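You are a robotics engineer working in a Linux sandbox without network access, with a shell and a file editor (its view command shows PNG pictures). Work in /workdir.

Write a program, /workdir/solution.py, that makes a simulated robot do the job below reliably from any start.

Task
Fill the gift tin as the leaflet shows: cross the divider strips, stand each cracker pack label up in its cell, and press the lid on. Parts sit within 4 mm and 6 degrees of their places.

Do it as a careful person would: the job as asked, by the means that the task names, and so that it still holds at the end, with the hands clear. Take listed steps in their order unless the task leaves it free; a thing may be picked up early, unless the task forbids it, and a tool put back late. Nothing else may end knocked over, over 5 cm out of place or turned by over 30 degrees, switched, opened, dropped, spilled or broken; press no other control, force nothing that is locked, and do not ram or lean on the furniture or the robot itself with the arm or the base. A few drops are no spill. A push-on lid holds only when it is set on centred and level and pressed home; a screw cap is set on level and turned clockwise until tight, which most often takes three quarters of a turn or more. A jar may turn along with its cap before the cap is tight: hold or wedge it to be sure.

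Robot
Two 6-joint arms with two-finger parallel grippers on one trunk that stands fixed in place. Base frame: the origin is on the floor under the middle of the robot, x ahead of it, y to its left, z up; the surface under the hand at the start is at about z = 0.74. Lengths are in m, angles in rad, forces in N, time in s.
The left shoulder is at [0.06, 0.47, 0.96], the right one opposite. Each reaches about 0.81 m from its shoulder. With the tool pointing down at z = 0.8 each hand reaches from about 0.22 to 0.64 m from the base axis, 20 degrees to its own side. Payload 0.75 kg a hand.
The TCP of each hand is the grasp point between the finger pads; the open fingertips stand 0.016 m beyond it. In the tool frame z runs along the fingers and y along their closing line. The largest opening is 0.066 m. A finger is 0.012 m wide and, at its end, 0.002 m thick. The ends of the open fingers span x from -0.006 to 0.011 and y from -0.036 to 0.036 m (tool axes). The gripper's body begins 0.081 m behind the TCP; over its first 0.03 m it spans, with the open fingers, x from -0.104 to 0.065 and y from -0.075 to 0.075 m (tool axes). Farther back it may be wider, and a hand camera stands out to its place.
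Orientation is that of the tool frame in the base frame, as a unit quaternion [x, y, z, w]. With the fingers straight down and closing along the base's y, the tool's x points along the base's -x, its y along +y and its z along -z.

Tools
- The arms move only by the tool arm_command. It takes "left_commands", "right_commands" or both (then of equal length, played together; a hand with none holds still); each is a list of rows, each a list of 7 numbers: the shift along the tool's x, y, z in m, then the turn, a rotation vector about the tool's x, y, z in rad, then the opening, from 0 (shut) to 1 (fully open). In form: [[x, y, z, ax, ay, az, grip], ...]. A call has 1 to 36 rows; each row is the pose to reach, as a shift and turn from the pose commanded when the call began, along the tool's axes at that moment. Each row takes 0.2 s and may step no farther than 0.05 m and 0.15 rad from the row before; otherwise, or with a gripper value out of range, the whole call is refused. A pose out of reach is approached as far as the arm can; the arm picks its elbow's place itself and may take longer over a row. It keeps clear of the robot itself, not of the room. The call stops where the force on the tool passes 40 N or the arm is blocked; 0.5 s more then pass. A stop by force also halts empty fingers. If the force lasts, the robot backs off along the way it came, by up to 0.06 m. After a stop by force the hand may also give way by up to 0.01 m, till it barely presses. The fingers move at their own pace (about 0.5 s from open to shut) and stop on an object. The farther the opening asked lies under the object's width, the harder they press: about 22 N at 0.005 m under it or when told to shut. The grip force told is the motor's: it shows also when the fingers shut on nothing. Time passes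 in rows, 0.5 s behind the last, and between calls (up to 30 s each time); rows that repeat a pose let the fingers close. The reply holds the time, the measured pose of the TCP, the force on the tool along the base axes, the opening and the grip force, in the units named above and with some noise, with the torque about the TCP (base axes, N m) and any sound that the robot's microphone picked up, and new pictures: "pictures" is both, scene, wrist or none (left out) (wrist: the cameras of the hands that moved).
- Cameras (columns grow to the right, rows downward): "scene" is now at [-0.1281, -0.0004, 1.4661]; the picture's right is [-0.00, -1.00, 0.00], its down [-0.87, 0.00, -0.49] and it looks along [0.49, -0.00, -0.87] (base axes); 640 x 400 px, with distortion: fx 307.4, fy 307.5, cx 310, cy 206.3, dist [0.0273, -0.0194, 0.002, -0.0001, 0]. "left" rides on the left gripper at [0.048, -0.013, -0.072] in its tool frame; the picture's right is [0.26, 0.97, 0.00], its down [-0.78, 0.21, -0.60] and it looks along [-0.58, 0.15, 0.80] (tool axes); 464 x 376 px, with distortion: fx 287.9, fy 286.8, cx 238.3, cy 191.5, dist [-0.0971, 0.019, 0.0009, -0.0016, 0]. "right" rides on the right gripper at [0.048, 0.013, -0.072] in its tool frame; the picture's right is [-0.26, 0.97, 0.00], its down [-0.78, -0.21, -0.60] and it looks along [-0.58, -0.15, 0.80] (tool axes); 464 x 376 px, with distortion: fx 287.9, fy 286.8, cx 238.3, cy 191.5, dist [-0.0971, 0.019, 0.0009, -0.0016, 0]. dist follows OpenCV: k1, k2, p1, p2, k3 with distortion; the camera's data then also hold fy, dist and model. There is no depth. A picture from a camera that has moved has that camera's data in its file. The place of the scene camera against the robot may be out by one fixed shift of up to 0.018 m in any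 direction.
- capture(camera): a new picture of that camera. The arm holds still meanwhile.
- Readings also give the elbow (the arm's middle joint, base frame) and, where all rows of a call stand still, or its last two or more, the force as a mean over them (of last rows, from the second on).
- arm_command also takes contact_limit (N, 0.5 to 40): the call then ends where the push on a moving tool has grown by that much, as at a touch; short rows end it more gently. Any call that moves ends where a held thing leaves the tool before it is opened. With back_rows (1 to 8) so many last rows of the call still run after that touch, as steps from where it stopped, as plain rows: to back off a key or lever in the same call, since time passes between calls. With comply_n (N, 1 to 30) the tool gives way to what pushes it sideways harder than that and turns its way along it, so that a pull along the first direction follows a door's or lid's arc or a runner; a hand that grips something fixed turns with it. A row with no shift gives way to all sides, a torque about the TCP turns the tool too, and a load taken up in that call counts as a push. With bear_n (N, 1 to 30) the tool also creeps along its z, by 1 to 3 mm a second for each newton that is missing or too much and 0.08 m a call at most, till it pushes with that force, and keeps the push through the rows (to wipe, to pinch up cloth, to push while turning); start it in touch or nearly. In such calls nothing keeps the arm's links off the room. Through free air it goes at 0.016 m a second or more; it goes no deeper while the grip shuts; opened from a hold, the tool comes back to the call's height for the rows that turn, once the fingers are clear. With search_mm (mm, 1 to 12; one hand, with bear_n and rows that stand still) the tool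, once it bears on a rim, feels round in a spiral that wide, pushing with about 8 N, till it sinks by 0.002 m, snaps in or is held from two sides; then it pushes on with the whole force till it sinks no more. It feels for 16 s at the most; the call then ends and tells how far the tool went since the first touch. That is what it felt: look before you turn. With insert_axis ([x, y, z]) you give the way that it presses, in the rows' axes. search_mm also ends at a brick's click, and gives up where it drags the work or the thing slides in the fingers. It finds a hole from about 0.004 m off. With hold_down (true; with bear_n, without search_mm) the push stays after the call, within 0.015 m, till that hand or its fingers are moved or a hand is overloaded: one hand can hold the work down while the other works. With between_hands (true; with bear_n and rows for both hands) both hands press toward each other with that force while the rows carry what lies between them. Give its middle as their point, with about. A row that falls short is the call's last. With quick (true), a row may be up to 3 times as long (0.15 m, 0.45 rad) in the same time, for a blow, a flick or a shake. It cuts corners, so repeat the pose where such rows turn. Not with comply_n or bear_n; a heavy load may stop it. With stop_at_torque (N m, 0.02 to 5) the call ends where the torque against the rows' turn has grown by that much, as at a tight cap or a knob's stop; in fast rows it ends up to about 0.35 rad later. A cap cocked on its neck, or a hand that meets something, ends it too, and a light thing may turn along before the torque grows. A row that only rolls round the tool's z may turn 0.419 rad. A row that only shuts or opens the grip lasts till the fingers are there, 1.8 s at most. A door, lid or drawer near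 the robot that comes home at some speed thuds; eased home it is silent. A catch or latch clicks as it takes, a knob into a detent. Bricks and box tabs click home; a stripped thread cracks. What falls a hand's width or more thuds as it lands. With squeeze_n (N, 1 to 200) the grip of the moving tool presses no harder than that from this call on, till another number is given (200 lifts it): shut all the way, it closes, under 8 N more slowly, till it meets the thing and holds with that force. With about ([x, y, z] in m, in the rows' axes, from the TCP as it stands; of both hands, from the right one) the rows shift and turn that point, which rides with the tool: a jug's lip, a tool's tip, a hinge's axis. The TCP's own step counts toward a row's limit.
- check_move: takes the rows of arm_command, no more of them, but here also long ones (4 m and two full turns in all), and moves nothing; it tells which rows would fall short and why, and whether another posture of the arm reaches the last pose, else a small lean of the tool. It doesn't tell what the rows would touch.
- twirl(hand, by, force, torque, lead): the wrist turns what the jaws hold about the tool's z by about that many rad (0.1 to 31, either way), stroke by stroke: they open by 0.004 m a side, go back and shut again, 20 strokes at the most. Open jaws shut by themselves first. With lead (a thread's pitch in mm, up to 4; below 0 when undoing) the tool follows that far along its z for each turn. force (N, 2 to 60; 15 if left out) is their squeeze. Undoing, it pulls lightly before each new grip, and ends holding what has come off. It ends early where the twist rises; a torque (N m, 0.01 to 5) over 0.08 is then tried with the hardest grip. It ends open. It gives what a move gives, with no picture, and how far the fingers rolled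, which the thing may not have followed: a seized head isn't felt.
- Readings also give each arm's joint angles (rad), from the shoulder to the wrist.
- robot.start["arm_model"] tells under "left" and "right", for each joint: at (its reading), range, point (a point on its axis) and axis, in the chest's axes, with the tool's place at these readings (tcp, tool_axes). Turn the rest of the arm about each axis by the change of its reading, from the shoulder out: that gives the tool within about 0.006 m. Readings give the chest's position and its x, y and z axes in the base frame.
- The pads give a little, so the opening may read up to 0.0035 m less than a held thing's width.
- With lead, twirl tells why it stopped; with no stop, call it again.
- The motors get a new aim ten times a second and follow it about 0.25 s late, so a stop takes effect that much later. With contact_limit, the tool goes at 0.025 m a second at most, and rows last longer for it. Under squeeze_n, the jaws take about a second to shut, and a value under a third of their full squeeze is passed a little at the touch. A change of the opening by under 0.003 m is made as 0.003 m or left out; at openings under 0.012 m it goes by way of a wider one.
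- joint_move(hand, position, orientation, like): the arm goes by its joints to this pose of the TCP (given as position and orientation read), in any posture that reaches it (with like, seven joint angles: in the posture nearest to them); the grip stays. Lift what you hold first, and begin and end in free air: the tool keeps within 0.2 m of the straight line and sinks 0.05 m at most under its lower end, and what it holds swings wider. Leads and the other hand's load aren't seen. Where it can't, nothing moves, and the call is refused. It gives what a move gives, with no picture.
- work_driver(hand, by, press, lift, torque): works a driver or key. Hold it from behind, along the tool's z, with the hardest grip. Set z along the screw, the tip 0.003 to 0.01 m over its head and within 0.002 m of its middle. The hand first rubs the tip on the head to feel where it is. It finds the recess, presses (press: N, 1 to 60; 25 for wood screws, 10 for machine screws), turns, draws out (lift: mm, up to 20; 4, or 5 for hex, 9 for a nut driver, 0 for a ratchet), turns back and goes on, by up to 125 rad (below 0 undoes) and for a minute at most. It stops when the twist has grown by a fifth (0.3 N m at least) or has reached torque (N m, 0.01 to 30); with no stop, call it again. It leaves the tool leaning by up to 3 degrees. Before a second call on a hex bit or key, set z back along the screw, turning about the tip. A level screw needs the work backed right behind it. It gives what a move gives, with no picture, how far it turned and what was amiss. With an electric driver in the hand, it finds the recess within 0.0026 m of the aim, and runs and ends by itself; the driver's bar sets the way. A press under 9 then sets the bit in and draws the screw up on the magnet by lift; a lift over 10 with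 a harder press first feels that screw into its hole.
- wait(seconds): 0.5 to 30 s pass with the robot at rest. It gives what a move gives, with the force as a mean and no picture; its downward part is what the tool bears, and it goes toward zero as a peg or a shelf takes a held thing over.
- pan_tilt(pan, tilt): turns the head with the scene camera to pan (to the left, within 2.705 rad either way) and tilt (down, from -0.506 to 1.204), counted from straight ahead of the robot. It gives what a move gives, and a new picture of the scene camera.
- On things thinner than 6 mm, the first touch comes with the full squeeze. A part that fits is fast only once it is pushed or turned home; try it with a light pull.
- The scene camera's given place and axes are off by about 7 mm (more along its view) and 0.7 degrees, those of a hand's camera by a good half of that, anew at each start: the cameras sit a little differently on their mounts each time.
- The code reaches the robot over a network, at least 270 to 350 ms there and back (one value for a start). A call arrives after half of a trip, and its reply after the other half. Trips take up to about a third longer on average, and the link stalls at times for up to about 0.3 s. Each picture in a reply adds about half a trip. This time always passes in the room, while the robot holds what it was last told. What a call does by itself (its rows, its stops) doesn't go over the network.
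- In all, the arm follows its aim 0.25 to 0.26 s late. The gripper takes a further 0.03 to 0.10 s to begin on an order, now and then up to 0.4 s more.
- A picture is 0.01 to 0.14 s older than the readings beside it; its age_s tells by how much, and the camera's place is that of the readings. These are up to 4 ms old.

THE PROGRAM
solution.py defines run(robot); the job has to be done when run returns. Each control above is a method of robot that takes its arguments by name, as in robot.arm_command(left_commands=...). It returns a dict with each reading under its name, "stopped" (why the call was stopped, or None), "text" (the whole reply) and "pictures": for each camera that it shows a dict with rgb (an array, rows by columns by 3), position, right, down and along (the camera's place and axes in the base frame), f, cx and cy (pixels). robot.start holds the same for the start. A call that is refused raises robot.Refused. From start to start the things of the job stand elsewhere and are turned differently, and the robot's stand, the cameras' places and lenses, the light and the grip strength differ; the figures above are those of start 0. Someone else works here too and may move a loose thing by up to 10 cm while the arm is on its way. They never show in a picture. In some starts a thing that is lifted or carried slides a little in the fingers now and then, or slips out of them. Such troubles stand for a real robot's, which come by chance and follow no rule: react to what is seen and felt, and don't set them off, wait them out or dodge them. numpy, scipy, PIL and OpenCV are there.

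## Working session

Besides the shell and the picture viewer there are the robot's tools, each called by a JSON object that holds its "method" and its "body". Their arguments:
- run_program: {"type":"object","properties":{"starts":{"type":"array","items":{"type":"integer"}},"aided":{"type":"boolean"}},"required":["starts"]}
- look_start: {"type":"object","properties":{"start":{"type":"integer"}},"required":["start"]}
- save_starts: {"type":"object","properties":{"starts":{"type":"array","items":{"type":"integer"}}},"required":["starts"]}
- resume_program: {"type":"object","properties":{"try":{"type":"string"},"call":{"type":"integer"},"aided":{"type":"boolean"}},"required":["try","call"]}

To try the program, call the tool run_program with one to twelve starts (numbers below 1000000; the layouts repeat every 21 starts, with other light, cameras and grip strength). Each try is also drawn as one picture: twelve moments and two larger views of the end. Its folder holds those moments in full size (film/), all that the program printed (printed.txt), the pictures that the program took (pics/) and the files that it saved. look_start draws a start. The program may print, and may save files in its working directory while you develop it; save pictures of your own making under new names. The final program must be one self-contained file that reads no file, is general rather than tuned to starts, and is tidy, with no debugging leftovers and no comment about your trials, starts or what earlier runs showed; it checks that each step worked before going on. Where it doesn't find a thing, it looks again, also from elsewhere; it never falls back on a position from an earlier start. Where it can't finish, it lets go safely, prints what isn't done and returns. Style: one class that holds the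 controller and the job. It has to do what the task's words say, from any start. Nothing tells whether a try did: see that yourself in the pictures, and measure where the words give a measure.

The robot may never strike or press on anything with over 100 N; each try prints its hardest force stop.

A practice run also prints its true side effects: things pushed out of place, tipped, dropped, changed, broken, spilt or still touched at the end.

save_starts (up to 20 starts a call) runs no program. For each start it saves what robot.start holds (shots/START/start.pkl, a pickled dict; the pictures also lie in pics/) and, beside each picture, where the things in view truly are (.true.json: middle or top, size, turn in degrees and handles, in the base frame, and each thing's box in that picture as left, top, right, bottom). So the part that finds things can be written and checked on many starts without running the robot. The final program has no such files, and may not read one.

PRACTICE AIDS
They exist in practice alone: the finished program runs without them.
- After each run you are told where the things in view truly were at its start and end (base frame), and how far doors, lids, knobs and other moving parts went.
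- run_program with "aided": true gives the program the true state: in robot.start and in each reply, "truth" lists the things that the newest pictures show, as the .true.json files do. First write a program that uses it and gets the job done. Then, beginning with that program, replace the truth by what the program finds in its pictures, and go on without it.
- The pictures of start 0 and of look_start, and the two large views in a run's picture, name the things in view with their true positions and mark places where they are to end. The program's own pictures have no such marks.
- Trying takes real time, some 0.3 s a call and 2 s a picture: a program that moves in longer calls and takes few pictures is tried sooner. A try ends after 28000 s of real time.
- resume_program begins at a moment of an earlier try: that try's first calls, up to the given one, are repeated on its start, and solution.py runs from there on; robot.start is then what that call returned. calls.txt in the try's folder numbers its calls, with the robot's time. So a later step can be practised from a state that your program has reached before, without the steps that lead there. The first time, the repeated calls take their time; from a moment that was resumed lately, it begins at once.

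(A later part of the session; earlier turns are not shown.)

```bash
cd /workdir; sed -n 200,371p src/d_core.py; cat src/e_plan.py
```

```text
        beside = (points[:, 0] < PLATE_EDGE + 0.01) | (points[:, 1] > SEALER_EDGE)
        return (points[:, 2] - CLEAR_HEIGHT - 0.03 * beside).min()

    def swing(self, hand, q):
        """Goes to q along a straight line of the joints, arched so that the hand and its load stay high."""
        require(q is not None, f"the {hand} arm can't reach its goal")
        lift = np.eye(6)[1]
        if self.joints(hand)[4] * q[4] < 0:
            self.swing(hand, self.joints(hand) - 0.3 * lift)
            self.jump(hand, q - 0.35 * lift)
        start, body = self.joints(hand), self.body(hand)
        span = np.abs(q - start)
        if span.max() < 0.02:
            return
        shares = eased(max(span[3:].max() / 0.11, span[:3].max() / 0.06))
        least = min(0.01, *(self.altitude(self.tool(hand, end), body) for end in (start, q))) - 0.002
        for arch in np.arange(0, 0.7, 0.04):
            path = start + np.outer(shares, q - start) - arch * np.outer(np.sin(np.pi * shares), lift)
            if min(self.altitude(self.tool(hand, step), body) for step in path) >= least:
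                break
        require(self.follow(hand, path), f"the {hand} arm was stopped")
        if self.adrift[hand] > 12:
            self.jump(hand, q)

    def squeeze(self, hand, opening, force=200):
        """Opens or shuts the fingers where they are; gives the opening that they reach."""
        self.opening[hand] = opening
        self.send(hand, [self.aim[hand]] * (3 if force == 200 else 7), squeeze_n=force)
        return self.reading[hand + "_opening"]

    def parking(self, hand):
        return joints_for(hand, frame(axes(-Z, Y), [0.3, -0.47 * SIDE[hand], 1.05]))

    def park(self, hand):
        self.swing(hand, self.parking(hand))

    # The cameras and their calibration.

    def picture(self, camera):
        self.call("capture", camera=camera)
        return self.view(camera, self.reading)

    def view(self, camera, reading):
        """The camera's picture in this reading, with the parts of it that the robot itself hides."""
        view = view_of(reading["pictures"][camera])
        view.camera = camera
        if camera in HANDS:
            view.q, opening = self.joints(camera), reading[camera + "_opening"]
            if opening > WIDEST - 0.002 and len(self.mount_fits[camera]) < 5:
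                self.calibrate_mount(view, opening)
            view.hidden = finger_wedges(self.mount[camera], opening)
        else:
            plate = list(product((0, PLATE_EDGE), (-0.6, 0.6), [PLATE_TOP]))
            view.hidden = [shadow(carry(inv(self.camera(view)), plate))]
        for hand in set(HANDS) - {camera}:
            to_camera = inv(self.camera(view)) @ self.tool(hand)
            parts = [carry(to_camera, part) for part in hand_parts(reading[hand + "_opening"])]
            view.hidden += [shadow(part) for part in parts if part[:, 2].min() > 0.03]
        return view

    def behind_loads(self, view):
        """The view without what the hands' loads hide."""
        loads = [carry(inv(self.camera(view)) @ self.tool(hand) @ load.pose, SHAPES[load.kind])
                 for hand, load in self.load.items() if load]
        shadows = [shadow(points) for points in loads if points[:, 2].min() > 0.01]
        return Record(**{**vars(view), "hidden": view.hidden + shadows})

    def calibrate_mount(self, view, opening):
        """Finds how the camera sits on the gripper from the outline of the fingers."""
        built = camera_mount(view.camera)
        spread = adjoint(built) @ scatter(0.004, 0.005) @ adjoint(built).T
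        fit = fit_model(view, inv(built), lambda eye: finger_edges(opening), spread)
        if fit and fit.share > 0.7:
            fits = self.mount_fits[view.camera]
            fits.append((fit.merit, untwist(inv(fit.pose @ built))))
            self.mount[view.camera] = built @ twist(max(fits, key=lambda entry: entry[0])[1])

    def camera(self, view, state=None):
        """Where the camera truly was for this view, as far as the calibration tells."""
        state = self.state if state is None else state
        errors = state[SLOTS[view.camera]]
        if view.camera == "scene":
            return view.stated @ twist(errors)
        return self.tool(view.camera, view.q, state) @ frame(turn(errors[12:])) @ self.mount[view.camera]

    def place(self, thing, state=None):
        values = (self.state if state is None else state)[SLOTS[thing]]
        return upright(values[:3], values[3])

    def loosen(self, thing, position, yaw, pose=None):
        """Tells the filter that the thing may have moved by so much, or that it now lies about at `pose`."""
        slot = SLOTS[thing]
        if pose is not None:
            self.state[slot] = [*pose[:3, 3], yaw_of(pose)]
            self.spread[slot, :] = self.spread[:, slot] = 0
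        self.spread[slot, slot] += np.diag([position, position, 0 if pose is None else 0.0004, yaw]) ** 2

    def expected(self, view, thing, state):
        """The thing's pose as the camera should see it, and how that depends on the filter's state."""
        pose = inv(self.camera(view, state)) @ self.place(thing, state)
        slopes = np.zeros((6, len(state)))
        for index in np.r_[SLOTS[view.camera], SLOTS[thing]]:
            other = state + 1e-5 * np.eye(len(state))[index]
            slopes[:, index] = untwist(inv(self.camera(view, other) @ pose) @ self.place(thing, other)) / 1e-5
        return pose, slopes

    def see(self, view, thing, model, share=0.6, rough=None):
        """Fits the thing's edges in the picture and corrects its place and the calibration by that.

        With `rough`, the thing is sought anew about that pose, as this view has it.
        """
        guess, slopes = self.expected(view, thing, self.state)
        if rough is not None:
            guess = inv(self.camera(view)) @ rough
        lever = adjoint(inv(guess))
        play = lever @ scatter(0.0004, 0.002) @ lever.T
        drift = scatter([0.003, 0.003, 0.0005], [0.002, 0.002, 0.02])
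        spread = 1.5 * slopes @ self.spread @ slopes.T + 2 * play + drift
        fit = fit_model(view, guess, model, spread if rough is None else ROUGHLY)
        if fit is None or fit.share < share or fit.hits.sum() < 20:
            return None
        if rough is not None:
            self.loosen(thing, 0.1, 0.1, rough)
            guess, slopes = self.expected(view, thing, self.state)
        noise = inv(fit.information / 6 + 10 * np.eye(6)) + play
        miss = untwist(inv(guess) @ fit.pose)
        if miss @ np.linalg.solve(slopes @ self.spread @ slopes.T + noise, miss) > 20:
            self.loosen(thing, 0.01, 0.05)
        state = self.state
        for _ in range(3):
            guess, slopes = self.expected(view, thing, state)
            gain = self.spread @ slopes.T @ inv(slopes @ self.spread @ slopes.T + noise)
            state = self.state + gain @ (untwist(inv(guess) @ fit.pose) + slopes @ (state - self.state))
        self.state, self.spread = state, self.spread - gain @ slopes @ self.spread
        self.spread = (self.spread + self.spread.T) / 2
        return fit

    def see_load(self, view, hand, model, spread, share=0.6):
        """Fits the hand's load in the picture and corrects how it lies in the hand."""
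        to_camera = inv(self.camera(view)) @ self.tool(hand)
        fit = fit_model(view, to_camera @ self.load[hand].pose, model, spread)
        if fit is None or fit.share < share or fit.hits.sum() < 20:
            return None
        self.load[hand].pose = inv(to_camera) @ fit.pose
        return fit

    def viewpoint(self, hand, target, toward, distance, roll=None, avoid=()):
        """Joint angles at which the hand's camera looks at `target` from about the direction `toward`."""
        now, choices = self.joints(hand), []
        offset = inv(self.mount[hand] @ frame(turn(X, 0.1)))
        for azimuth in np.arange(0, 2 * np.pi, np.pi / 8):
            for slant in (0.05, 0.3, 0.5, 0.7, 0.9, 1.05):
                side = turn(Z, azimuth) @ turn(Y, slant) @ Z
                for reach in distance * np.array([1, 1.25, 1.6]):
                    cost = 3 * norm(side - unit(toward)) + 2 * (reach / distance - 1) + 2 * self.whim()
                    choices += [(cost, side, reach)]
        best = (np.inf, None)
        for cost, side, reach in sorted(choices, key=lambda choice: choice[0]):
            if cost > best[0]:
                break
            for spin in np.arange(0, 2 * np.pi, np.pi / 8):
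                pose = frame(axes(-side, turn(Z, spin) @ Y), target + side * reach) @ offset
                q = self.solve(hand, pose, margin=0.06)
                if q is None or q[4] < 0.25 or abs(q[3]) > 1.3 or pose[2, 2] > -0.35:
                    continue
                body = carry(pose, hand_points(WIDEST))
                if self.altitude(pose, hand_points(WIDEST)) < 0.035 or (
                        len(avoid) and norm(body[:, None] - avoid, axis=2).min() < 0.06):
                    continue
                total = cost + 0.3 * abs(q[3]) + 0.25 * abs(q[5] - (now[5] if roll is None else roll))
                best = min(best, (total, q), key=lambda entry: entry[0])
        return best[1]

    # Planning.

    def whim(self):
        """A chance share of a plan's cost, by which a step that keeps failing is tried in other ways."""
        return self.random.uniform(0, 0.25 * max(0, self.setbacks - 1))

    def pack_tops(self, tin, but=None):
        """The tops of all known packs, loose or in the tin."""
        loose = [pack.top for pack in self.packs if pack is not but]
        return loose + [self.cell_top(cell, tin) for cell in self.filled]

    def cell_top(self, cell, tin):
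        return carry(tin, [cell[0] * CELL, cell[1] * CELL, TIN_FLOOR + PACK_HEIGHT])

    def headroom(self, poses, opening, margin, tin=None, tops=(), rack=True, lid=True):
        """How far the hand at these poses stays above all within `margin` of it; opening 0 leaves the fingers out."""
        hand = hand_points(opening) if opening else np.vstack(hand_parts(0)[1:])
        points = np.vstack([carry(pose, hand) for pose in poses])
        margin = np.tile(margin + 0.012 * (hand[:, 2] < -0.06), len(poses))

        def gap(pose, half):
            return (np.abs(carry(inv(pose), points)[:, :2]) - half).max(1)

        zones = [(points[:, 0] - PLATE_EDGE, PLATE_TOP - TABLE), (SEALER_EDGE - points[:, 1], 0.1),
                 (BAR_EDGE - points[:, 1], 0.026), (gap(self.block, BLOCK_HALF), 0.06)]
        zones += [(norm(points[:, :2] - top[:2], axis=1) - PACK_RADIUS, top[2] - TABLE) for top in tops]
        if rack:
            zones.append((gap(self.place("rack"), RACK_HALF), RACK_TOP if self.racked else 0.02))
        if lid:
            zones.append((gap(self.place("lid"), LID_HALF), TIN_HEIGHT))
        if tin is not None:
            zones += [(np.maximum(gap(tin, TIN_OUTER), -gap(tin, TIN_INNER)), TIN_HEIGHT),
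                      (gap(tin, TIN_OUTER), TIN_FLOOR + STRIP_HEIGHT * (self.seated == 4))]
        return (points[:, 2] - TABLE - np.max([(gaps < margin) * height for gaps, height in zones], 0)).min()

    def strip_pose(self, strip):
        return self.place("rack") @ shift([0, (1.5 - strip) * RACK_PITCH, RACK_TOP])

    def plan_seat(self, held, seat, tin):
        """Which way round the right hand best sets a strip, held at `held`, into its seat."""
        plans = []
        for half_turn, askew in product(QUARTERS[::2], (STRIP_ASKEW, -STRIP_ASKEW)):
            pose, turned = (tin @ SEATS[seat] @ half_turn @ frame(turn(Z, angle)) @ inv(held) for angle in (0, askew))
            path = self.route("right", [raised(pose, STRIP_LIFT), raised(turned, STRIP_LIFT), pose], margin=0.02)
            if path is not None and path[:, 4].min() > 0 and self.headroom([pose], 0.014, 0.003, tin) > 0.004:
                cost = strain(path) + 0.02 * np.abs(path[:, 5]).max()
                plans.append(Record(cost=cost, seat=SEATS[seat] @ half_turn, askew=askew))
        return min(plans, key=cost_of, default=None)

    def plan_strip(self, strip, seat, tin):
        """How the right hand holds a strip so that it reaches both the rack and the seat."""
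        best, tops = None, self.pack_tops(tin)
        for cost, hold in strip_holds():
            if best and cost > best.cost:
                break
            pose = self.strip_pose(strip) @ hold
            path = self.route("right", [hover(pose), pose, raised(pose, 0.08)])
            if path is None or path[:, 4].min() <= 0:
                continue
            opening = next((opening for opening, margin in ((0.024, 0.004), (0.013, 0.0015))
                            if self.headroom([pose], opening, margin, tin, tops, rack=False) > 0.004), None)
            if ending := opening and self.plan_seat(inv(hold), seat, tin):
                cost += strain(path) + ending.cost + 0.02 * abs(path[0, 5]) + 0.1 * (opening < 0.02)
                if not best or cost < best.cost:
                    best = Record(cost=cost, hold=hold, opening=opening)
        return best

    def plan_strips(self, tin, count):
        """The strips for the next `count` seats with their plans, chosen so that the hardest of them is easiest."""
        @cache
        def plan(strip, seat):
            return self.plan_strip(strip, seat, tin) if self.slots_up[strip] == (seat < 2) else None

        hand = self.holder("strip")
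        held = [self.plan_seat(self.load[hand].pose, self.seated, tin)] if hand else []
        seats = range(self.seated + len(held), min(4, self.seated + count))
        best = Record(cost=np.inf, strips=None, plans=None)
        for strips in permutations(self.racked, len(seats)) if all(held) else ():
            if all(map(plan, strips[::-1], seats[::-1])):
                plans = held + list(map(plan, strips, seats))
                best = min(best, Record(cost=max(plan.cost for plan in plans), strips=strips, plans=plans), key=cost_of)
        return best

    def pack_grips(self, top, hands, tin, tops, steepest=1.0):
        """The ways to take a pack whose top is at `top`, easiest first; the last ones stretch the arm to its limit."""
        leans = sorted(np.arange(-9, 10) * 0.11, key=lambda lean: abs(lean) + 0.3 * max(0, lean - 0.3))
        stretched = [*product((-0.88, 0.88, -0.99, 0.99), [0.004]), (-0.99, 0.01), (0.99, 0.01)]
        for lean, short in [(lean, 0) for lean in leans] + stretched:
            grips, hold = [], pack_hold(lean, short)
            for hand, angle in product(hands if abs(lean) <= steepest else (), np.arange(0.5, 24) * np.pi / 12):
                heading = angle + bearing(top - SHOULDER[hand])
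                pose = upright(top, heading) @ hold
                if norm(pose[:3, 3] - HAND * pose[:3, 2] - SHOULDER[hand]) > UPPER_ARM + FOREARM:
                    continue
                path = self.route(hand, [hover(pose), pose, raised(pose, PACK_LIFT)], margin=0 if short else 0.05)
                if path is None or path[:, 4].min() < (0.1 if short else 0.2):
                    continue
                margin = next((m for m in (0.014, 0.006) if self.headroom([pose], WIDEST, m, tin, tops) > 0.005), None)
                if margin:
                    cost = abs(lean) + strain(path) + 0.03 * abs(path[0, 5]) + 0.2 * (margin < 0.01) + self.whim()
                    grips.append(Record(cost=cost, hand=hand, heading=heading, hold=hold, lean=lean, lying=False))
            for hand in hands:
                yield from sorted((grip for grip in grips if grip.hand == hand), key=cost_of)[:1]

    def plan_drop(self, hand, held, top, tin, tops, lying=False):
        """How the hand sets down a pack, held at `held`, with its top at `top`, and from how high it lets go.

        A lying pack gets its label toward the shoulder, from where it is easy to stand up.
        """
        plans, headings = [], yaw_of(tin) + np.arange(16) * np.pi / 8
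        for heading in bearing(SHOULDER[hand] - top) + np.arange(-2, 3) * 0.4 if lying else headings:
            pose = upright(top, heading) @ inv(held)
            path = self.route(hand, [raised(pose, PACK_LIFT), pose], margin=0.04)
            if path is not None and path[:, 4].min() > 0.2:
                height = max(0.0015, 0.001 - self.headroom([pose], PACK_RELEASE, 0.002, tin, tops))
                outward = norm(carry(inv(tin) @ pose, self.mount[hand][:3, 3])[:2]) - norm(carry(inv(tin), top)[:2])
                cost = 70 * height + strain(path) + 0.03 * abs(path[0, 5]) + 2 * outward + 0.1
                if height < 0.018:
                    plans.append(Record(cost=cost + self.whim(), heading=heading, height=height))
        return min(plans, key=cost_of, default=None)

    def plan_pack(self, top, cells, hands, tin, tops):
        """The best grip with which a pack goes straight from `top` into one of these cells."""
        best = None
        for grip in self.pack_grips(top, hands, tin, tops, steepest=0.6):
            if best and abs(grip.lean) > best.cost:
                break
            for cell in cells if grip.lean < 0.4 else ():
                drop = self.plan_drop(grip.hand, inv(grip.hold), self.cell_top(cell, tin), tin, tops)
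                if drop and (not best or grip.cost + drop.cost < best.cost):
                    best = Record(cost=grip.cost + drop.cost, grip=grip, cell=cell)
        return best

    def bare_table(self, spot):
        """Whether the last picture from the head shows nothing but the table around this spot."""
        grid = level_grid(spot, 0.04, 0.008, TABLE)
        colours = sample(tints(self.scene), project(self.scene, carry(inv(self.camera(self.scene)), grid)))
        return shade_shares(colours)[..., 0].mean() > 0.93

    def stray_grips(self, stray, tin, tops):
        """The ways to take a pack that lies anyhow; first come those with which it can be stood up in one go."""
        choices = []
        for (cost, hold, lying), spin in product(stray_holds(), np.arange(24) * np.pi / 12):
            pose = stray.pose @ upright((0, 0, 0), spin) @ hold
            if pose[2, 2] < -0.5:
                cost += 2 * (1 + pose[2, 2]) + 2 * abs(pose[2, 1]) + self.whim()
                choices.append((cost, pose, LYING @ hold if lying else hold, lying))
        for _, pose, hold, lying in sorted(choices, key=lambda choice: choice[0]):
            poses = [hover(pose), pose @ shift(-0.04 * Z), pose]
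            opening = next((opening for opening, margin in ((WIDEST, 0.004), (0.06, 0.002), (0.055, 0.001))
                            if self.headroom(poses[1:], opening, margin, tin, tops) > 0.002), None)
            for hand in self.free_hands() if opening else ():
                path = self.route(hand, poses + [raised(pose, PACK_LIFT)], margin=0.03)
                if path is not None and path[:, 4].min() > 0.15:
                    yield Record(hand=hand, pose=pose, hold=hold, opening=opening, lying=lying)

    def plan_aside(self, grips, flavour, way, tops):
        """One of the grips and a free spot, off the tin's `way`, from which the pack is easy to put in later."""
        spots = level_grid((0.4, 0), (0.15, 0.48), 0.03, TABLE + PACK_HEIGHT).reshape(-1, 3)
        boxes = [(pose, TIN_OUTER) for pose in way] + [(self.place("rack"), RACK_HALF), (self.place("lid"), LID_HALF)]
        room = np.min([(np.abs(carry(inv(pose), spots)[:, :2]) - half).max(1) for pose, half in boxes]
                      + [norm(spots[:, :2] - top[:2], axis=1) - PACK_RADIUS for top in self.pack_tops(way[0])], 0)
        order = np.argsort(norm(spots[:, :2] - [0.3, 0.3], axis=1) - 2 * np.minimum(room, 0.075))
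        spots = [spot for spot in spots[order][room[order] > 0.05] if self.bare_table(spot)]
        cells = self.open_cells(flavour)
        for grip in grips:
            for spot in spots:
                drop = self.plan_drop(grip.hand, inv(grip.hold), spot, way[0], tops, grip.lying)
                if drop and drop.height < 0.003 and self.plan_pack(spot, cells, HANDS, way[-1], tops):
                    return Record(grip=grip, place=upright(spot, drop.heading))
        return None

    def in_the_way(self, poses, opening, but=None):
        """The loose packs that the hand would touch at these poses."""
        points = np.vstack([carry(pose, hand_points(opening)) for pose in poses])
        low = points[points[:, 2] < TABLE + PACK_HEIGHT + 0.005, :2]
        return [pack for pack in self.packs
                if pack is not but and np.any(norm(low - pack.top[:2], axis=1) < PACK_RADIUS + 0.018)]

    def plan_cover(self, held, near, tin):
        """From which side the right hand, coming from the joints `near`, hooks a lid held at `held` over the tin."""
        plans, start = [], self.tool("right", near)
        for quarter, slope in product(range(4), (0.12, 0.18)):
            end = tin @ lid_hooked(quarter, slope) @ inv(held)
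            away = shift(0.025 * (tin @ QUARTERS[quarter])[:3, 0]) @ end
            across = between(start, raised(end, LID_CARRY - end[2, 3]), np.linspace(0, 1, 12))
            path = self.route("right", across + [end, away, raised(away, 0.08)], near, 0.03)
            if path is None or np.abs(path[:, 4]).min() <= 0.2:
                continue
            if self.headroom([end, away], 0, 0.002, tin, lid=False) > 0.004:
                cost = strain(path) + 0.1 * np.abs(path[0] - path[-1]).sum() + 4 * (slope - 0.12)
                plans.append(Record(cost=cost, quarter=quarter, slope=slope))
        return min(plans, key=cost_of, default=None)

    def plan_lid(self, tin):
        """By which edge, and with which bend of the wrist, the right hand takes the lid to the tin."""
        plans, slants = [], (0, 0.3, -0.3, 0.6, -0.6)
        for quarter, slant, flip, pitch, roll in product(QUARTERS, slants, (1, -1), (0.3, 0.45), (0, np.pi)):
            hold = quarter @ lid_hold(slant, flip, pitch)
            pose = self.place("lid") @ hold
            away = shift(-0.03 * pose[:3, 2]) @ pose
            poses = [raised(away, 0.08), away, pose, raised(pose, LID_CARRY - pose[2, 3])]
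            path = self.route("right", poses, roll * np.eye(6)[3], 0.03)
            if path is None or np.abs(path[:, 4]).min() < 0.2 or self.headroom([pose, away], 0, 0.002, tin) < 0.002:
                continue
            held = inv(lid_hold(slant, flip, 0))
            ending = self.plan_cover(held, path[-1], tin)
            if ending:
                cost = strain(path) + ending.cost + 0.4 * abs(slant) + 0.1 * (path[0, 4] < 0) + 2 * (pitch - 0.3)
                plans.append(Record(cost=cost + self.whim(), hold=hold, held=held, near=path[0]))
        return min(plans, key=cost_of, default=None)

    def awkwardness(self, tin, stages, limit):
        """How hard these stages of the job would be with the tin standing there; infinite beyond `limit`."""
        worst = self.plan_strips(tin, 4 if "strips" in stages else 1).cost if "strip" in stages else 0
        if worst > limit:
            return np.inf
        holds = [inv(pack_hold(lean)) for lean in (0.11, 0.22)]
        for cell in (cell for flavour in CELLS for cell in self.open_cells(flavour) if "packs" in stages):
            if not any(self.plan_drop("left", held, self.cell_top(cell, tin), tin, []) for held in holds):
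                return np.inf
        return worst if "lid" not in stages or self.plan_lid(tin) else np.inf

    def tin_room(self, tin):
        """The gap between the tin at this pose and the rack, the lid or the robot's plate."""
        rim = carry(tin, TIN_OUTLINE)
        gaps = [(np.abs(carry(inv(self.place(thing)), rim)[:, :2]) - half).max(1).min()
                for thing, half in (("rack", RACK_HALF), ("lid", LID_HALF))]
        return min(*gaps, rim[:, 0].min() - PLATE_EDGE)

    def plan_drag(self, way, hands):
        """By which wall a hand draws the tin along `way`, and which packs have to go first."""
        def gap(pack):
            return min(norm(np.maximum(np.abs(carry(inv(tin), pack.top)[:2]) - TIN_OUTER, 0)) for tin in way[1:])

        plans, on_the_way = [], [pack for pack in self.packs if gap(pack) < PACK_RADIUS + 0.014]
        offsets, depth = ((CELL / 2, -CELL / 2), 0.002) if self.filled else ((0, 0.045, -0.045, 0.065, -0.065), 0.011)
        for offset, lean, heading in product(offsets, np.arange(-5, 6) * 0.17, (1, -1)):
            grip = pinch(upright([TIN_OUTER - 0.001, offset, TIN_HEIGHT - depth], heading * np.pi / 2), lean)
            fingers = carry(grip, hand_parts(0.024)[0])
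            if np.abs(fingers[fingers[:, 2] < TIN_HEIGHT + 0.003, 1]).max() > TIN_INNER - 0.005:
                continue
            for hand, quarter in product(hands, QUARTERS):
                poses = [tin @ quarter @ grip for tin in way]
                path = self.route(hand, [hover(poses[0])] + poses + [hover(poses[-1])], margin=0.05)
                if path is None or path[:, 4].min() < 0.2 or min(
                        self.headroom(poses, 0.024, 0.006), self.headroom(poses[:1], 0, 0.004, way[0])) < 0.005:
                    continue
                swept = self.in_the_way(poses, 0.024)
                swept += [pack for pack in on_the_way if not any(pack is other for other in swept)]
                cost = abs(lean) + 3 * abs(offset) + strain(path) + len(swept) + self.whim()
                plans.append(Record(cost=cost, hand=hand, hold=quarter @ grip, blocking=swept))
        return min(plans, key=cost_of, default=None)

    def plan_way(self, stages):
        """Poses along which the tin comes to a spot that suits these stages of the job."""
        def remoteness(spot):
            return norm(np.subtract(spot, (0.3, 0.01, 0)) * [3, 3, 0.5])

        tin, best = self.place("tin"), Record(cost=1.8, way=None)
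        least = min(0.012, self.tin_room(tin) - 0.002)
        spots = []
        for x, yaw in product(np.arange(0.28, 0.36, 0.015), np.arange(-2, 4) * 0.14):
            free = [y for y in np.arange(-0.05, 0.14, 0.003) if self.tin_room(upright([x, y, TABLE], yaw)) >= 0.013]
            spots += [(x, y, yaw) for y in free[::5]]
        for spot in sorted(spots, key=remoteness)[:130]:
            goal = upright([*spot[:2], TABLE], spot[2])
            cost = remoteness(spot) + 15 * max(0, 0.025 - self.tin_room(goal))
            if cost > best.cost - 0.15:
                continue
            shares = np.linspace(0, 1, 13)
            line = list(zip(between(tin, goal, shares), np.sin(np.pi * shares)))
            ways = ([shift(bulge * arch * Y) @ pose for pose, arch in line] for bulge in (0, 0.03, 0.06, -0.03))
            way = next((way for way in ways if min(map(self.tin_room, way)) >= least), None)
            cost += self.awkwardness(goal, stages, best.cost - cost) if way else np.inf
            if cost < best.cost:
                best = Record(cost=cost, way=way)
        return best.way

    def open_cells(self, flavour):
        return [cell for cell in CELLS[flavour] if cell not in self.filled]
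```

```bash
cd /workdir; sed -n 1,330p src/f_job.py
```

```text
    # Looking.

    def tin_model(self):
        return lambda eye: tin_edges(eye, self.seated, self.filled)

    def rack_model(self):
        return lambda eye: rack_edges(eye, self.racked)

    def free_hands(self):
        return [hand for hand in HANDS if not self.load[hand]]

    def holder(self, kind):
        return next((hand for hand in HANDS if self.load[hand] and self.load[hand].kind == kind), None)

    def other_hand(self, hand):
        """Points on the other arm's hand, load and forearm."""
        other = HANDS[hand == "left"]
        pivots = links(other, self.joints(other))[2]
        return np.vstack([carry(self.tool(other), self.body(other)), np.linspace(pivots[2], pivots[3], 12)])

    def go_look(self, hand, target, toward, distance, roll=None):
        self.swing(hand, self.viewpoint(hand, target, toward, distance, roll, self.other_hand(hand)))
        return self.picture(hand)

    def views_of(self, hand, target, distance):
        """Pictures of `target` by this hand's camera: from where it is, then from other sides."""
        yield self.picture(hand)
        back = unit((SHOULDER[hand] - target) * [1, 1, 0])
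        for side in (0.7, -0.7):
            yield self.go_look(hand, target, Z + 0.5 * back + side * np.cross(Z, back), distance)

    def study_tin(self, hand, count):
        """So many pictures of the tin with the wrist turned either way, which calibrate the arm where it will work."""
        middle = carry(self.place("tin"), 0.03 * Z)
        back, views = unit((SHOULDER[hand] - middle) * [1, 1, 0]), []
        for slant, roll in ((0.2, 1.2), (0.8, -1.2), (0.5, 0), (0, -0.6)):
            view = self.go_look(hand, middle, Z + slant * back, 0.23, roll)
            views += [view] if self.see(view, "tin", self.tin_model()) else []
            if len(views) == count:
                return views
        raise RuntimeError("the tin isn't where it was")

    def overviews(self):
        """Pictures of the bench: the last one from the head, then new ones from each free hand in turn."""
        yield self.scene
        for x, hand in product((0.4, 0.58), self.free_hands()):
            view = self.go_look(hand, np.array([x, -0.2 * SIDE[hand], TABLE]), [-0.4, 0, 1], 0.36)
            self.park(hand)
            yield view

    def close_views(self, target, distance, sides=((-0.3, 0),)):
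        """Pictures of `target` from these sides, each by the nearest free hand that gets there."""
        for x, y in sides:
            for hand in sorted(self.free_hands(), key=lambda hand: norm(target - SHOULDER[hand])):
                q = self.viewpoint(hand, target, [x, y, 1], distance, None, self.other_hand(hand))
                if q is not None:
                    self.swing(hand, q)
                    view = self.picture(hand)
                    self.park(hand)
                    yield view
                    break

    def spot(self, thing, model):
        """Finds the thing wherever it stands on the table; what only looks like it from afar is looked at closely."""
        last_yaw = yaw_of(self.place(thing))
        for overview in self.overviews():
            roughs = outlines(overview, self.camera(overview), thing, model, last_yaw)
            if any(self.see(overview, thing, model, 0.55, rough) for rough in roughs):
                return
            for rough in roughs[:2]:
                self.loosen(thing, 0.012, 0.1, rough)
                if any(self.see(view, thing, model) for view in self.close_views(rough[:3, 3], 0.28)):
                    return
        raise RuntimeError(f"the {thing} can't be seen")

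    def wanting(self):
        """The flavours of which fewer packs are known than cells are open."""
        held = [load for load in self.load.values() if load and load.kind == "pack"]
        known = [pack.flavour for pack in self.packs + held]
        return [flavour for flavour in CELLS if known.count(flavour) < len(self.open_cells(flavour))]

    def spot_packs(self):
        """Finds the packs that stand on the table, looking on until all that are still wanted are found."""
        self.packs = []
        for view in self.overviews():
            for pack in find_packs(view, self.camera(view), BENCH_MIDDLE, BENCH_HALF, TABLE + PACK_HEIGHT):
                new = all(norm(pack.top - other.top) > 0.04 for other in self.packs)
                doubted = any(norm(pack.top - top) < 0.02 for top in self.doubted)
                if new and not doubted and not self.over_tin(pack.top) and pack.flavour in self.wanting():
                    self.packs.append(pack)
            if not self.wanting():
                return

    def study_stray(self, flavour, near):
        """How a pack of this flavour lies about `near`, as seen from all sides; None if none is there."""
        views = self.close_views(near, 0.19, ((0.8, 0), (0, 0.8), (-0.8, 0), (0, -0.8)))
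        sights = [(view, self.camera(view)) for view in views]
        stray = sights and fit_pack(sights, flavour, near, self.pack_tops(self.place("tin")))
        return stray if stray and stray.score > 0.48 else None

    def find_stray(self, flavour):
        """Looks for a pack of this flavour that may have fallen over or into the tin; None if there is none."""
        tops, tried = self.pack_tops(self.place("tin")), []
        for overview in self.overviews():
            sight = (overview, self.camera(overview))
            roughs = [fit_pack([sight], flavour, near, tops) for near in wrapper_spots(*sight, flavour)]
            for rough in sorted(roughs, key=lambda rough: -rough.score)[:2]:
                if rough.score > 0.3 and all(norm(rough.middle - other) > 0.03 for other in tried):
                    tried.append(rough.middle)
                    if stray := self.study_stray(flavour, rough.middle):
                        return stray
        return None

    def stands_on_table(self, stray):
        top = stray.pose[:3, 3]
        return stray.pose[2, 2] > 0.95 and top[2] < TABLE + PACK_HEIGHT + 0.012 and not self.over_tin(top)

    def over_tin(self, point):
        return np.abs(carry(inv(self.place("tin")), point)[:2]).max() < TIN_OUTER

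    def look_over(self):
        """Finds all things anew, and with that calibrates the cameras against the arms."""
        self.scene = self.picture("scene")
        self.spot("lid", lid_edges)
        lid = self.place("lid")
        off_tin = norm((lid - self.place("tin"))[:2, 3])
        self.covered = len(self.filled) == 9 and off_tin < norm((lid - self.block)[:2, 3])
        if self.covered:
            moved_along = upright([*lid[:2, 3], TABLE], yaw_of(lid)) if off_tin > 0.03 else None
            return self.loosen("tin", 0.004 + 0.2 * off_tin, 0.05, moved_along)
        self.block = lid
        self.spot("tin", self.tin_model())
        if self.racked:
            self.spot("rack", self.rack_model())
        for hand in self.free_hands():
            views = self.study_tin(hand, 2)
            self.park(hand)
            for flavour in CELLS if self.seated == 4 else ():
                self.filled.update({cell: flavour for cell in self.open_cells(flavour)
                                    if any(self.shows_pack(view, cell) for view in views)})
        if not self.slots_up:
            self.study_rack("right")
        self.spot_packs()

    def sight_pack(self, view, flavour, top):
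        """Where the top of the pack that stands near `top` is, or None."""
        found = find_packs(view, self.camera(view), top, 0.025, top[2])
        roughs = [pack.top for pack in found if pack.flavour == flavour][:1] + [top]
        if any(self.see(view, "pack", pack_edges(flavour), 0.55, upright(rough, 0)) for rough in roughs):
            return np.r_[self.place("pack")[:2, 3], top[2]]
        return None

    def shows_strip(self, view, seat):
        """Whether the top edge of a strip runs within a few millimetres of this seat's."""
        tin = inv(self.camera(view)) @ self.place("tin")
        reach = int(np.ceil(0.002 * view.focal[0] / norm(tin[:3, 3])))
        found = profiles(view, tin, lambda eye: seat_edges(eye, seat, self.filled), reach)
        return found is not None and np.mean(found.answer.max(1) > 10) > 0.75

    def shows_pack(self, view, cell):
        """Whether the pack that belongs in this cell stands in it, label up."""
        flavour, top = next(name for name in CELLS if cell in CELLS[name]), self.cell_top(cell, self.place("tin"))
        guess = inv(self.camera(view)) @ upright(top, 0)
        fit = fit_model(view, guess, pack_edges(flavour), scatter([0.002, 0.002, 0.002], [0.03, 0.03, 0.001]))
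        if fit is None or fit.hits.sum() < 35 or fit.share < 0.6 or flavour_at(view, fit.pose) != flavour:
            return False
        miss = untwist(inv(guess) @ fit.pose)
        return norm(miss[:2]) < 0.006 and miss[2] < 0.005 and norm(miss[3:5]) < 0.1

    # The steps of the job.

    def grips(self, hand, kind):
        least, most = GRIP_WIDTHS[kind]
        return least < self.reading[hand + "_opening"] < most

    def grasp(self, hand, kind, force=200):
        self.squeeze(hand, 0, force)
        require(self.grips(hand, kind), f"the {hand} hand missed the {kind}")

    def take_pack(self, pack, grip):
        """Looks closely at the pack, takes it by its top and lifts it."""
        hand = grip.hand

        def gripping(top):
            poses = [upright(top, grip.heading) @ pack_hold(grip.lean, short) for short in np.arange(7) * 0.002]
            return next((pose for pose in poses if self.solve(hand, pose, margin=0.005) is not None), poses[0])

        self.doubted.append(pack.top)
        self.park(HANDS[hand == "left"])
        self.opening[hand] = WIDEST
        self.swing(hand, self.solve(hand, hover(gripping(pack.top))))
        sightings = (self.sight_pack(view, pack.flavour, pack.top) for view in self.views_of(hand, pack.top, 0.17))
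        top = next((top for top in sightings if top is not None), None)
        require(top is not None, f"a {pack.flavour} pack isn't where it was")
        pack.top, pose = top, gripping(top)
        self.swing(hand, self.solve(hand, hover(pose)))
        self.glide(hand, raised(pose, 0.022), tolerance=0.002)
        last = self.sight_pack(self.picture(hand), pack.flavour, top)
        require(last is not None and norm(last - top) < 0.005, f"a {pack.flavour} pack isn't where it was")
        top, pose = last, gripping(last)
        self.glide(hand, pose, 0.006, 0.0013)
        self.grasp(hand, "pack", PACK_SQUEEZE)
        held = inv(self.tool(hand)) @ upright(top, grip.heading)
        held[1, 3] = 0
        self.load[hand] = Record(kind="pack", pose=held, home=upright(top, grip.heading), flavour=pack.flavour)
        self.packs, self.doubted = [other for other in self.packs if other is not pack], []
        self.glide(hand, raised(pose, PACK_LIFT))

    def check_pack(self, hand):
        """Looks how the pack lies in the hand; gives the picture."""
        view, model = self.picture(hand), pack_edges(self.load[hand].flavour)
        spreads = (scatter([0.004 * slide, 0.0007, 0.004 * slide], [0.01, 0.08 * slide, 0.001]) for slide in (1, 2.5))
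        require(any(self.see_load(view, hand, model, spread) for spread in spreads), "the pack isn't seen in the hand")
        return view

    def let_go(self, hand, opening):
        """Opens the fingers a little and draws them up clear before they open all the way."""
        self.squeeze(hand, opening)
        self.load[hand] = None
        start = self.tool(hand)
        self.glide(hand, raised(start, 0.035), 0.007)
        self.opening[hand] = WIDEST
        self.glide(hand, hover(start))

    def set_aside(self, pack, way):
        """Stands the pack where it is off the tin's way and easy to take later, first clearing what hinders that."""
        def plan_for(pack):
            tops = self.pack_tops(way[0], but=pack)
            return self.plan_aside(self.pack_grips(pack.top, self.free_hands(), way[0], tops), pack.flavour, way, tops)

        plan = plan_for(pack)
        if plan is None:
            self.doubted.append(pack.top)
            grip = next(self.pack_grips(pack.top, self.free_hands(), way[0], []), None)
            require(grip, f"a {pack.flavour} pack is out of reach")
            hindering = self.in_the_way([upright(pack.top, grip.heading) @ grip.hold], WIDEST, but=pack)
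            pack, plan = next(((other, plan) for other in hindering if (plan := plan_for(other))), (pack, None))
            require(plan, f"a {pack.flavour} pack can't be taken")
        self.take_pack(pack, plan.grip)
        self.set_down(plan.grip.hand, plan.place)
        self.packs.append(Record(flavour=pack.flavour, top=plan.place[:3, 3]))

    def right_stray(self, stray):
        """Stands a fallen pack up on a free spot, or else lays it there to be stood up next; gives how it ends."""
        tin = self.place("tin")
        tops = self.pack_tops(tin)
        plan = self.plan_aside(islice(self.stray_grips(stray, tin, tops), 20), stray.flavour, [tin], tops)
        require(plan, f"a fallen {stray.flavour} pack can't be taken")
        hand, pose = plan.grip.hand, plan.grip.pose
        self.opening[hand] = plan.grip.opening
        self.swing(hand, self.solve(hand, hover(pose)))
        self.glide(hand, pose @ shift(-0.04 * Z), tolerance=0.0015)
        self.glide(hand, pose, 0.005, 0.0013, free=False)
        self.grasp(hand, "pack", PACK_SQUEEZE)
        self.load[hand] = Record(kind="pack", pose=inv(plan.grip.hold), home=plan.place, flavour=stray.flavour)
        self.glide(hand, raised(pose, PACK_LIFT))
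        self.set_down(hand, plan.place)
        self.park(hand)
        return self.study_stray(stray.flavour, carry(plan.place, -PACK_HEIGHT / 2 * Z))

    def set_down(self, hand, place):
        """Stands the hand's pack or strip at this place."""
        pose = place @ inv(self.load[hand].pose)
        self.swing(hand, self.solve(hand, raised(pose, PACK_LIFT)))
        self.glide(hand, raised(pose, 0.015), tolerance=0.002)
        self.glide(hand, pose, 0.004, free=False)
        self.let_go(hand, min(WIDEST, self.reading[hand + "_opening"] + 0.01))

    def bring_tin(self, stages):
        """Sees to it that the tin stands where the first of these stages, and if it can the later ones, can be done."""
        tin = self.place("tin")
        berthed = self.berth is not None and norm((tin - self.berth)[:2, 3]) < 0.025
        if self.awkwardness(tin, stages[:1] if berthed else stages, 1.5 if berthed else 0.5) < np.inf:
            return
        way = next(filter(None, (self.plan_way(stages[:count]) for count in range(len(stages), 0, -1))), None)
        if way is None:
            return
        for _ in range(12):
            drag = self.plan_drag(way, self.free_hands())
            require(drag, "the tin is out of reach")
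            if not drag.blocking:
                return self.drag_tin(drag, way)
            self.set_aside(min(drag.blocking, key=lambda pack: pack.top[0]), way)
        raise RuntimeError("the tin's way can't be cleared")

    def drag_tin(self, drag, way):
        """Takes the tin by a wall and draws it along `way`."""
        hand = drag.hand
        self.park(HANDS[hand == "left"])
        self.study_tin(hand, 1)
        pose = self.place("tin") @ drag.hold
        require(norm((pose - way[0] @ drag.hold)[:3, 3]) < 0.01, "the tin isn't where it was")
        self.opening[hand] = 0.016 if self.filled else 0.024
        self.swing(hand, self.solve(hand, hover(pose)))
        self.glide(hand, raised(pose, 0.025), tolerance=0.002)
        self.glide(hand, pose, 0.006, 0.0015)
        self.grasp(hand, "wall")
        fine = [step for start, end in zip(way, way[1:]) for step in between(start, end, (0.5, 1))]
        path = self.route(hand, [raised(tin @ drag.hold, 0.002) for tin in fine], self.joints(hand))
        require(path is not None and self.follow(hand, path, free=False), "the tin couldn't be drawn near")
        self.glide(hand, way[-1] @ drag.hold, 0.003, free=False)
        tin = self.tool(hand) @ inv(drag.hold)
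        self.loosen("tin", 0.005, 0.05, upright([*tin[:2, 3], TABLE], yaw_of(tin)))
        self.berth = way[-1]
        self.let_go(hand, 0.016)
        for hand in sorted(HANDS, key=lambda other: other != drag.hand):
            if not self.load[hand]:
                self.study_tin(hand, 2)
                self.park(hand)

    def read_slots(self, view):
        """Tells the strips with their slots up by the gaps in their top edges."""
        white, gaps = whiteness(view), {}
        for strip in self.racked:
            to_camera, depths = inv(self.camera(view)) @ self.strip_pose(strip), []
            for middle in (-CELL / 2, CELL / 2):
                line = carry(to_camera, np.outer(middle + np.arange(-0.012, 0.0121, 0.0005), X) - 0.0007 * Z)
                if in_sight(view, line).all():
                    shade = sample(white.rgb, project(view, line))[:, 0]
                    depths.append(1 - shade[14:-14].min() / np.median(shade))
            gaps[strip] = np.mean(depths) if depths else np.nan
        order = sorted(gaps, key=gaps.get, reverse=True)
        if np.isnan(list(gaps.values())).any() or gaps[order[1]] < 2 * gaps[order[2]]:
            return False
        self.slots_up = {strip: strip in order[:2] for strip in order}
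        return True

    def study_rack(self, hand):
        """Finds out which strips have their slots up."""
```

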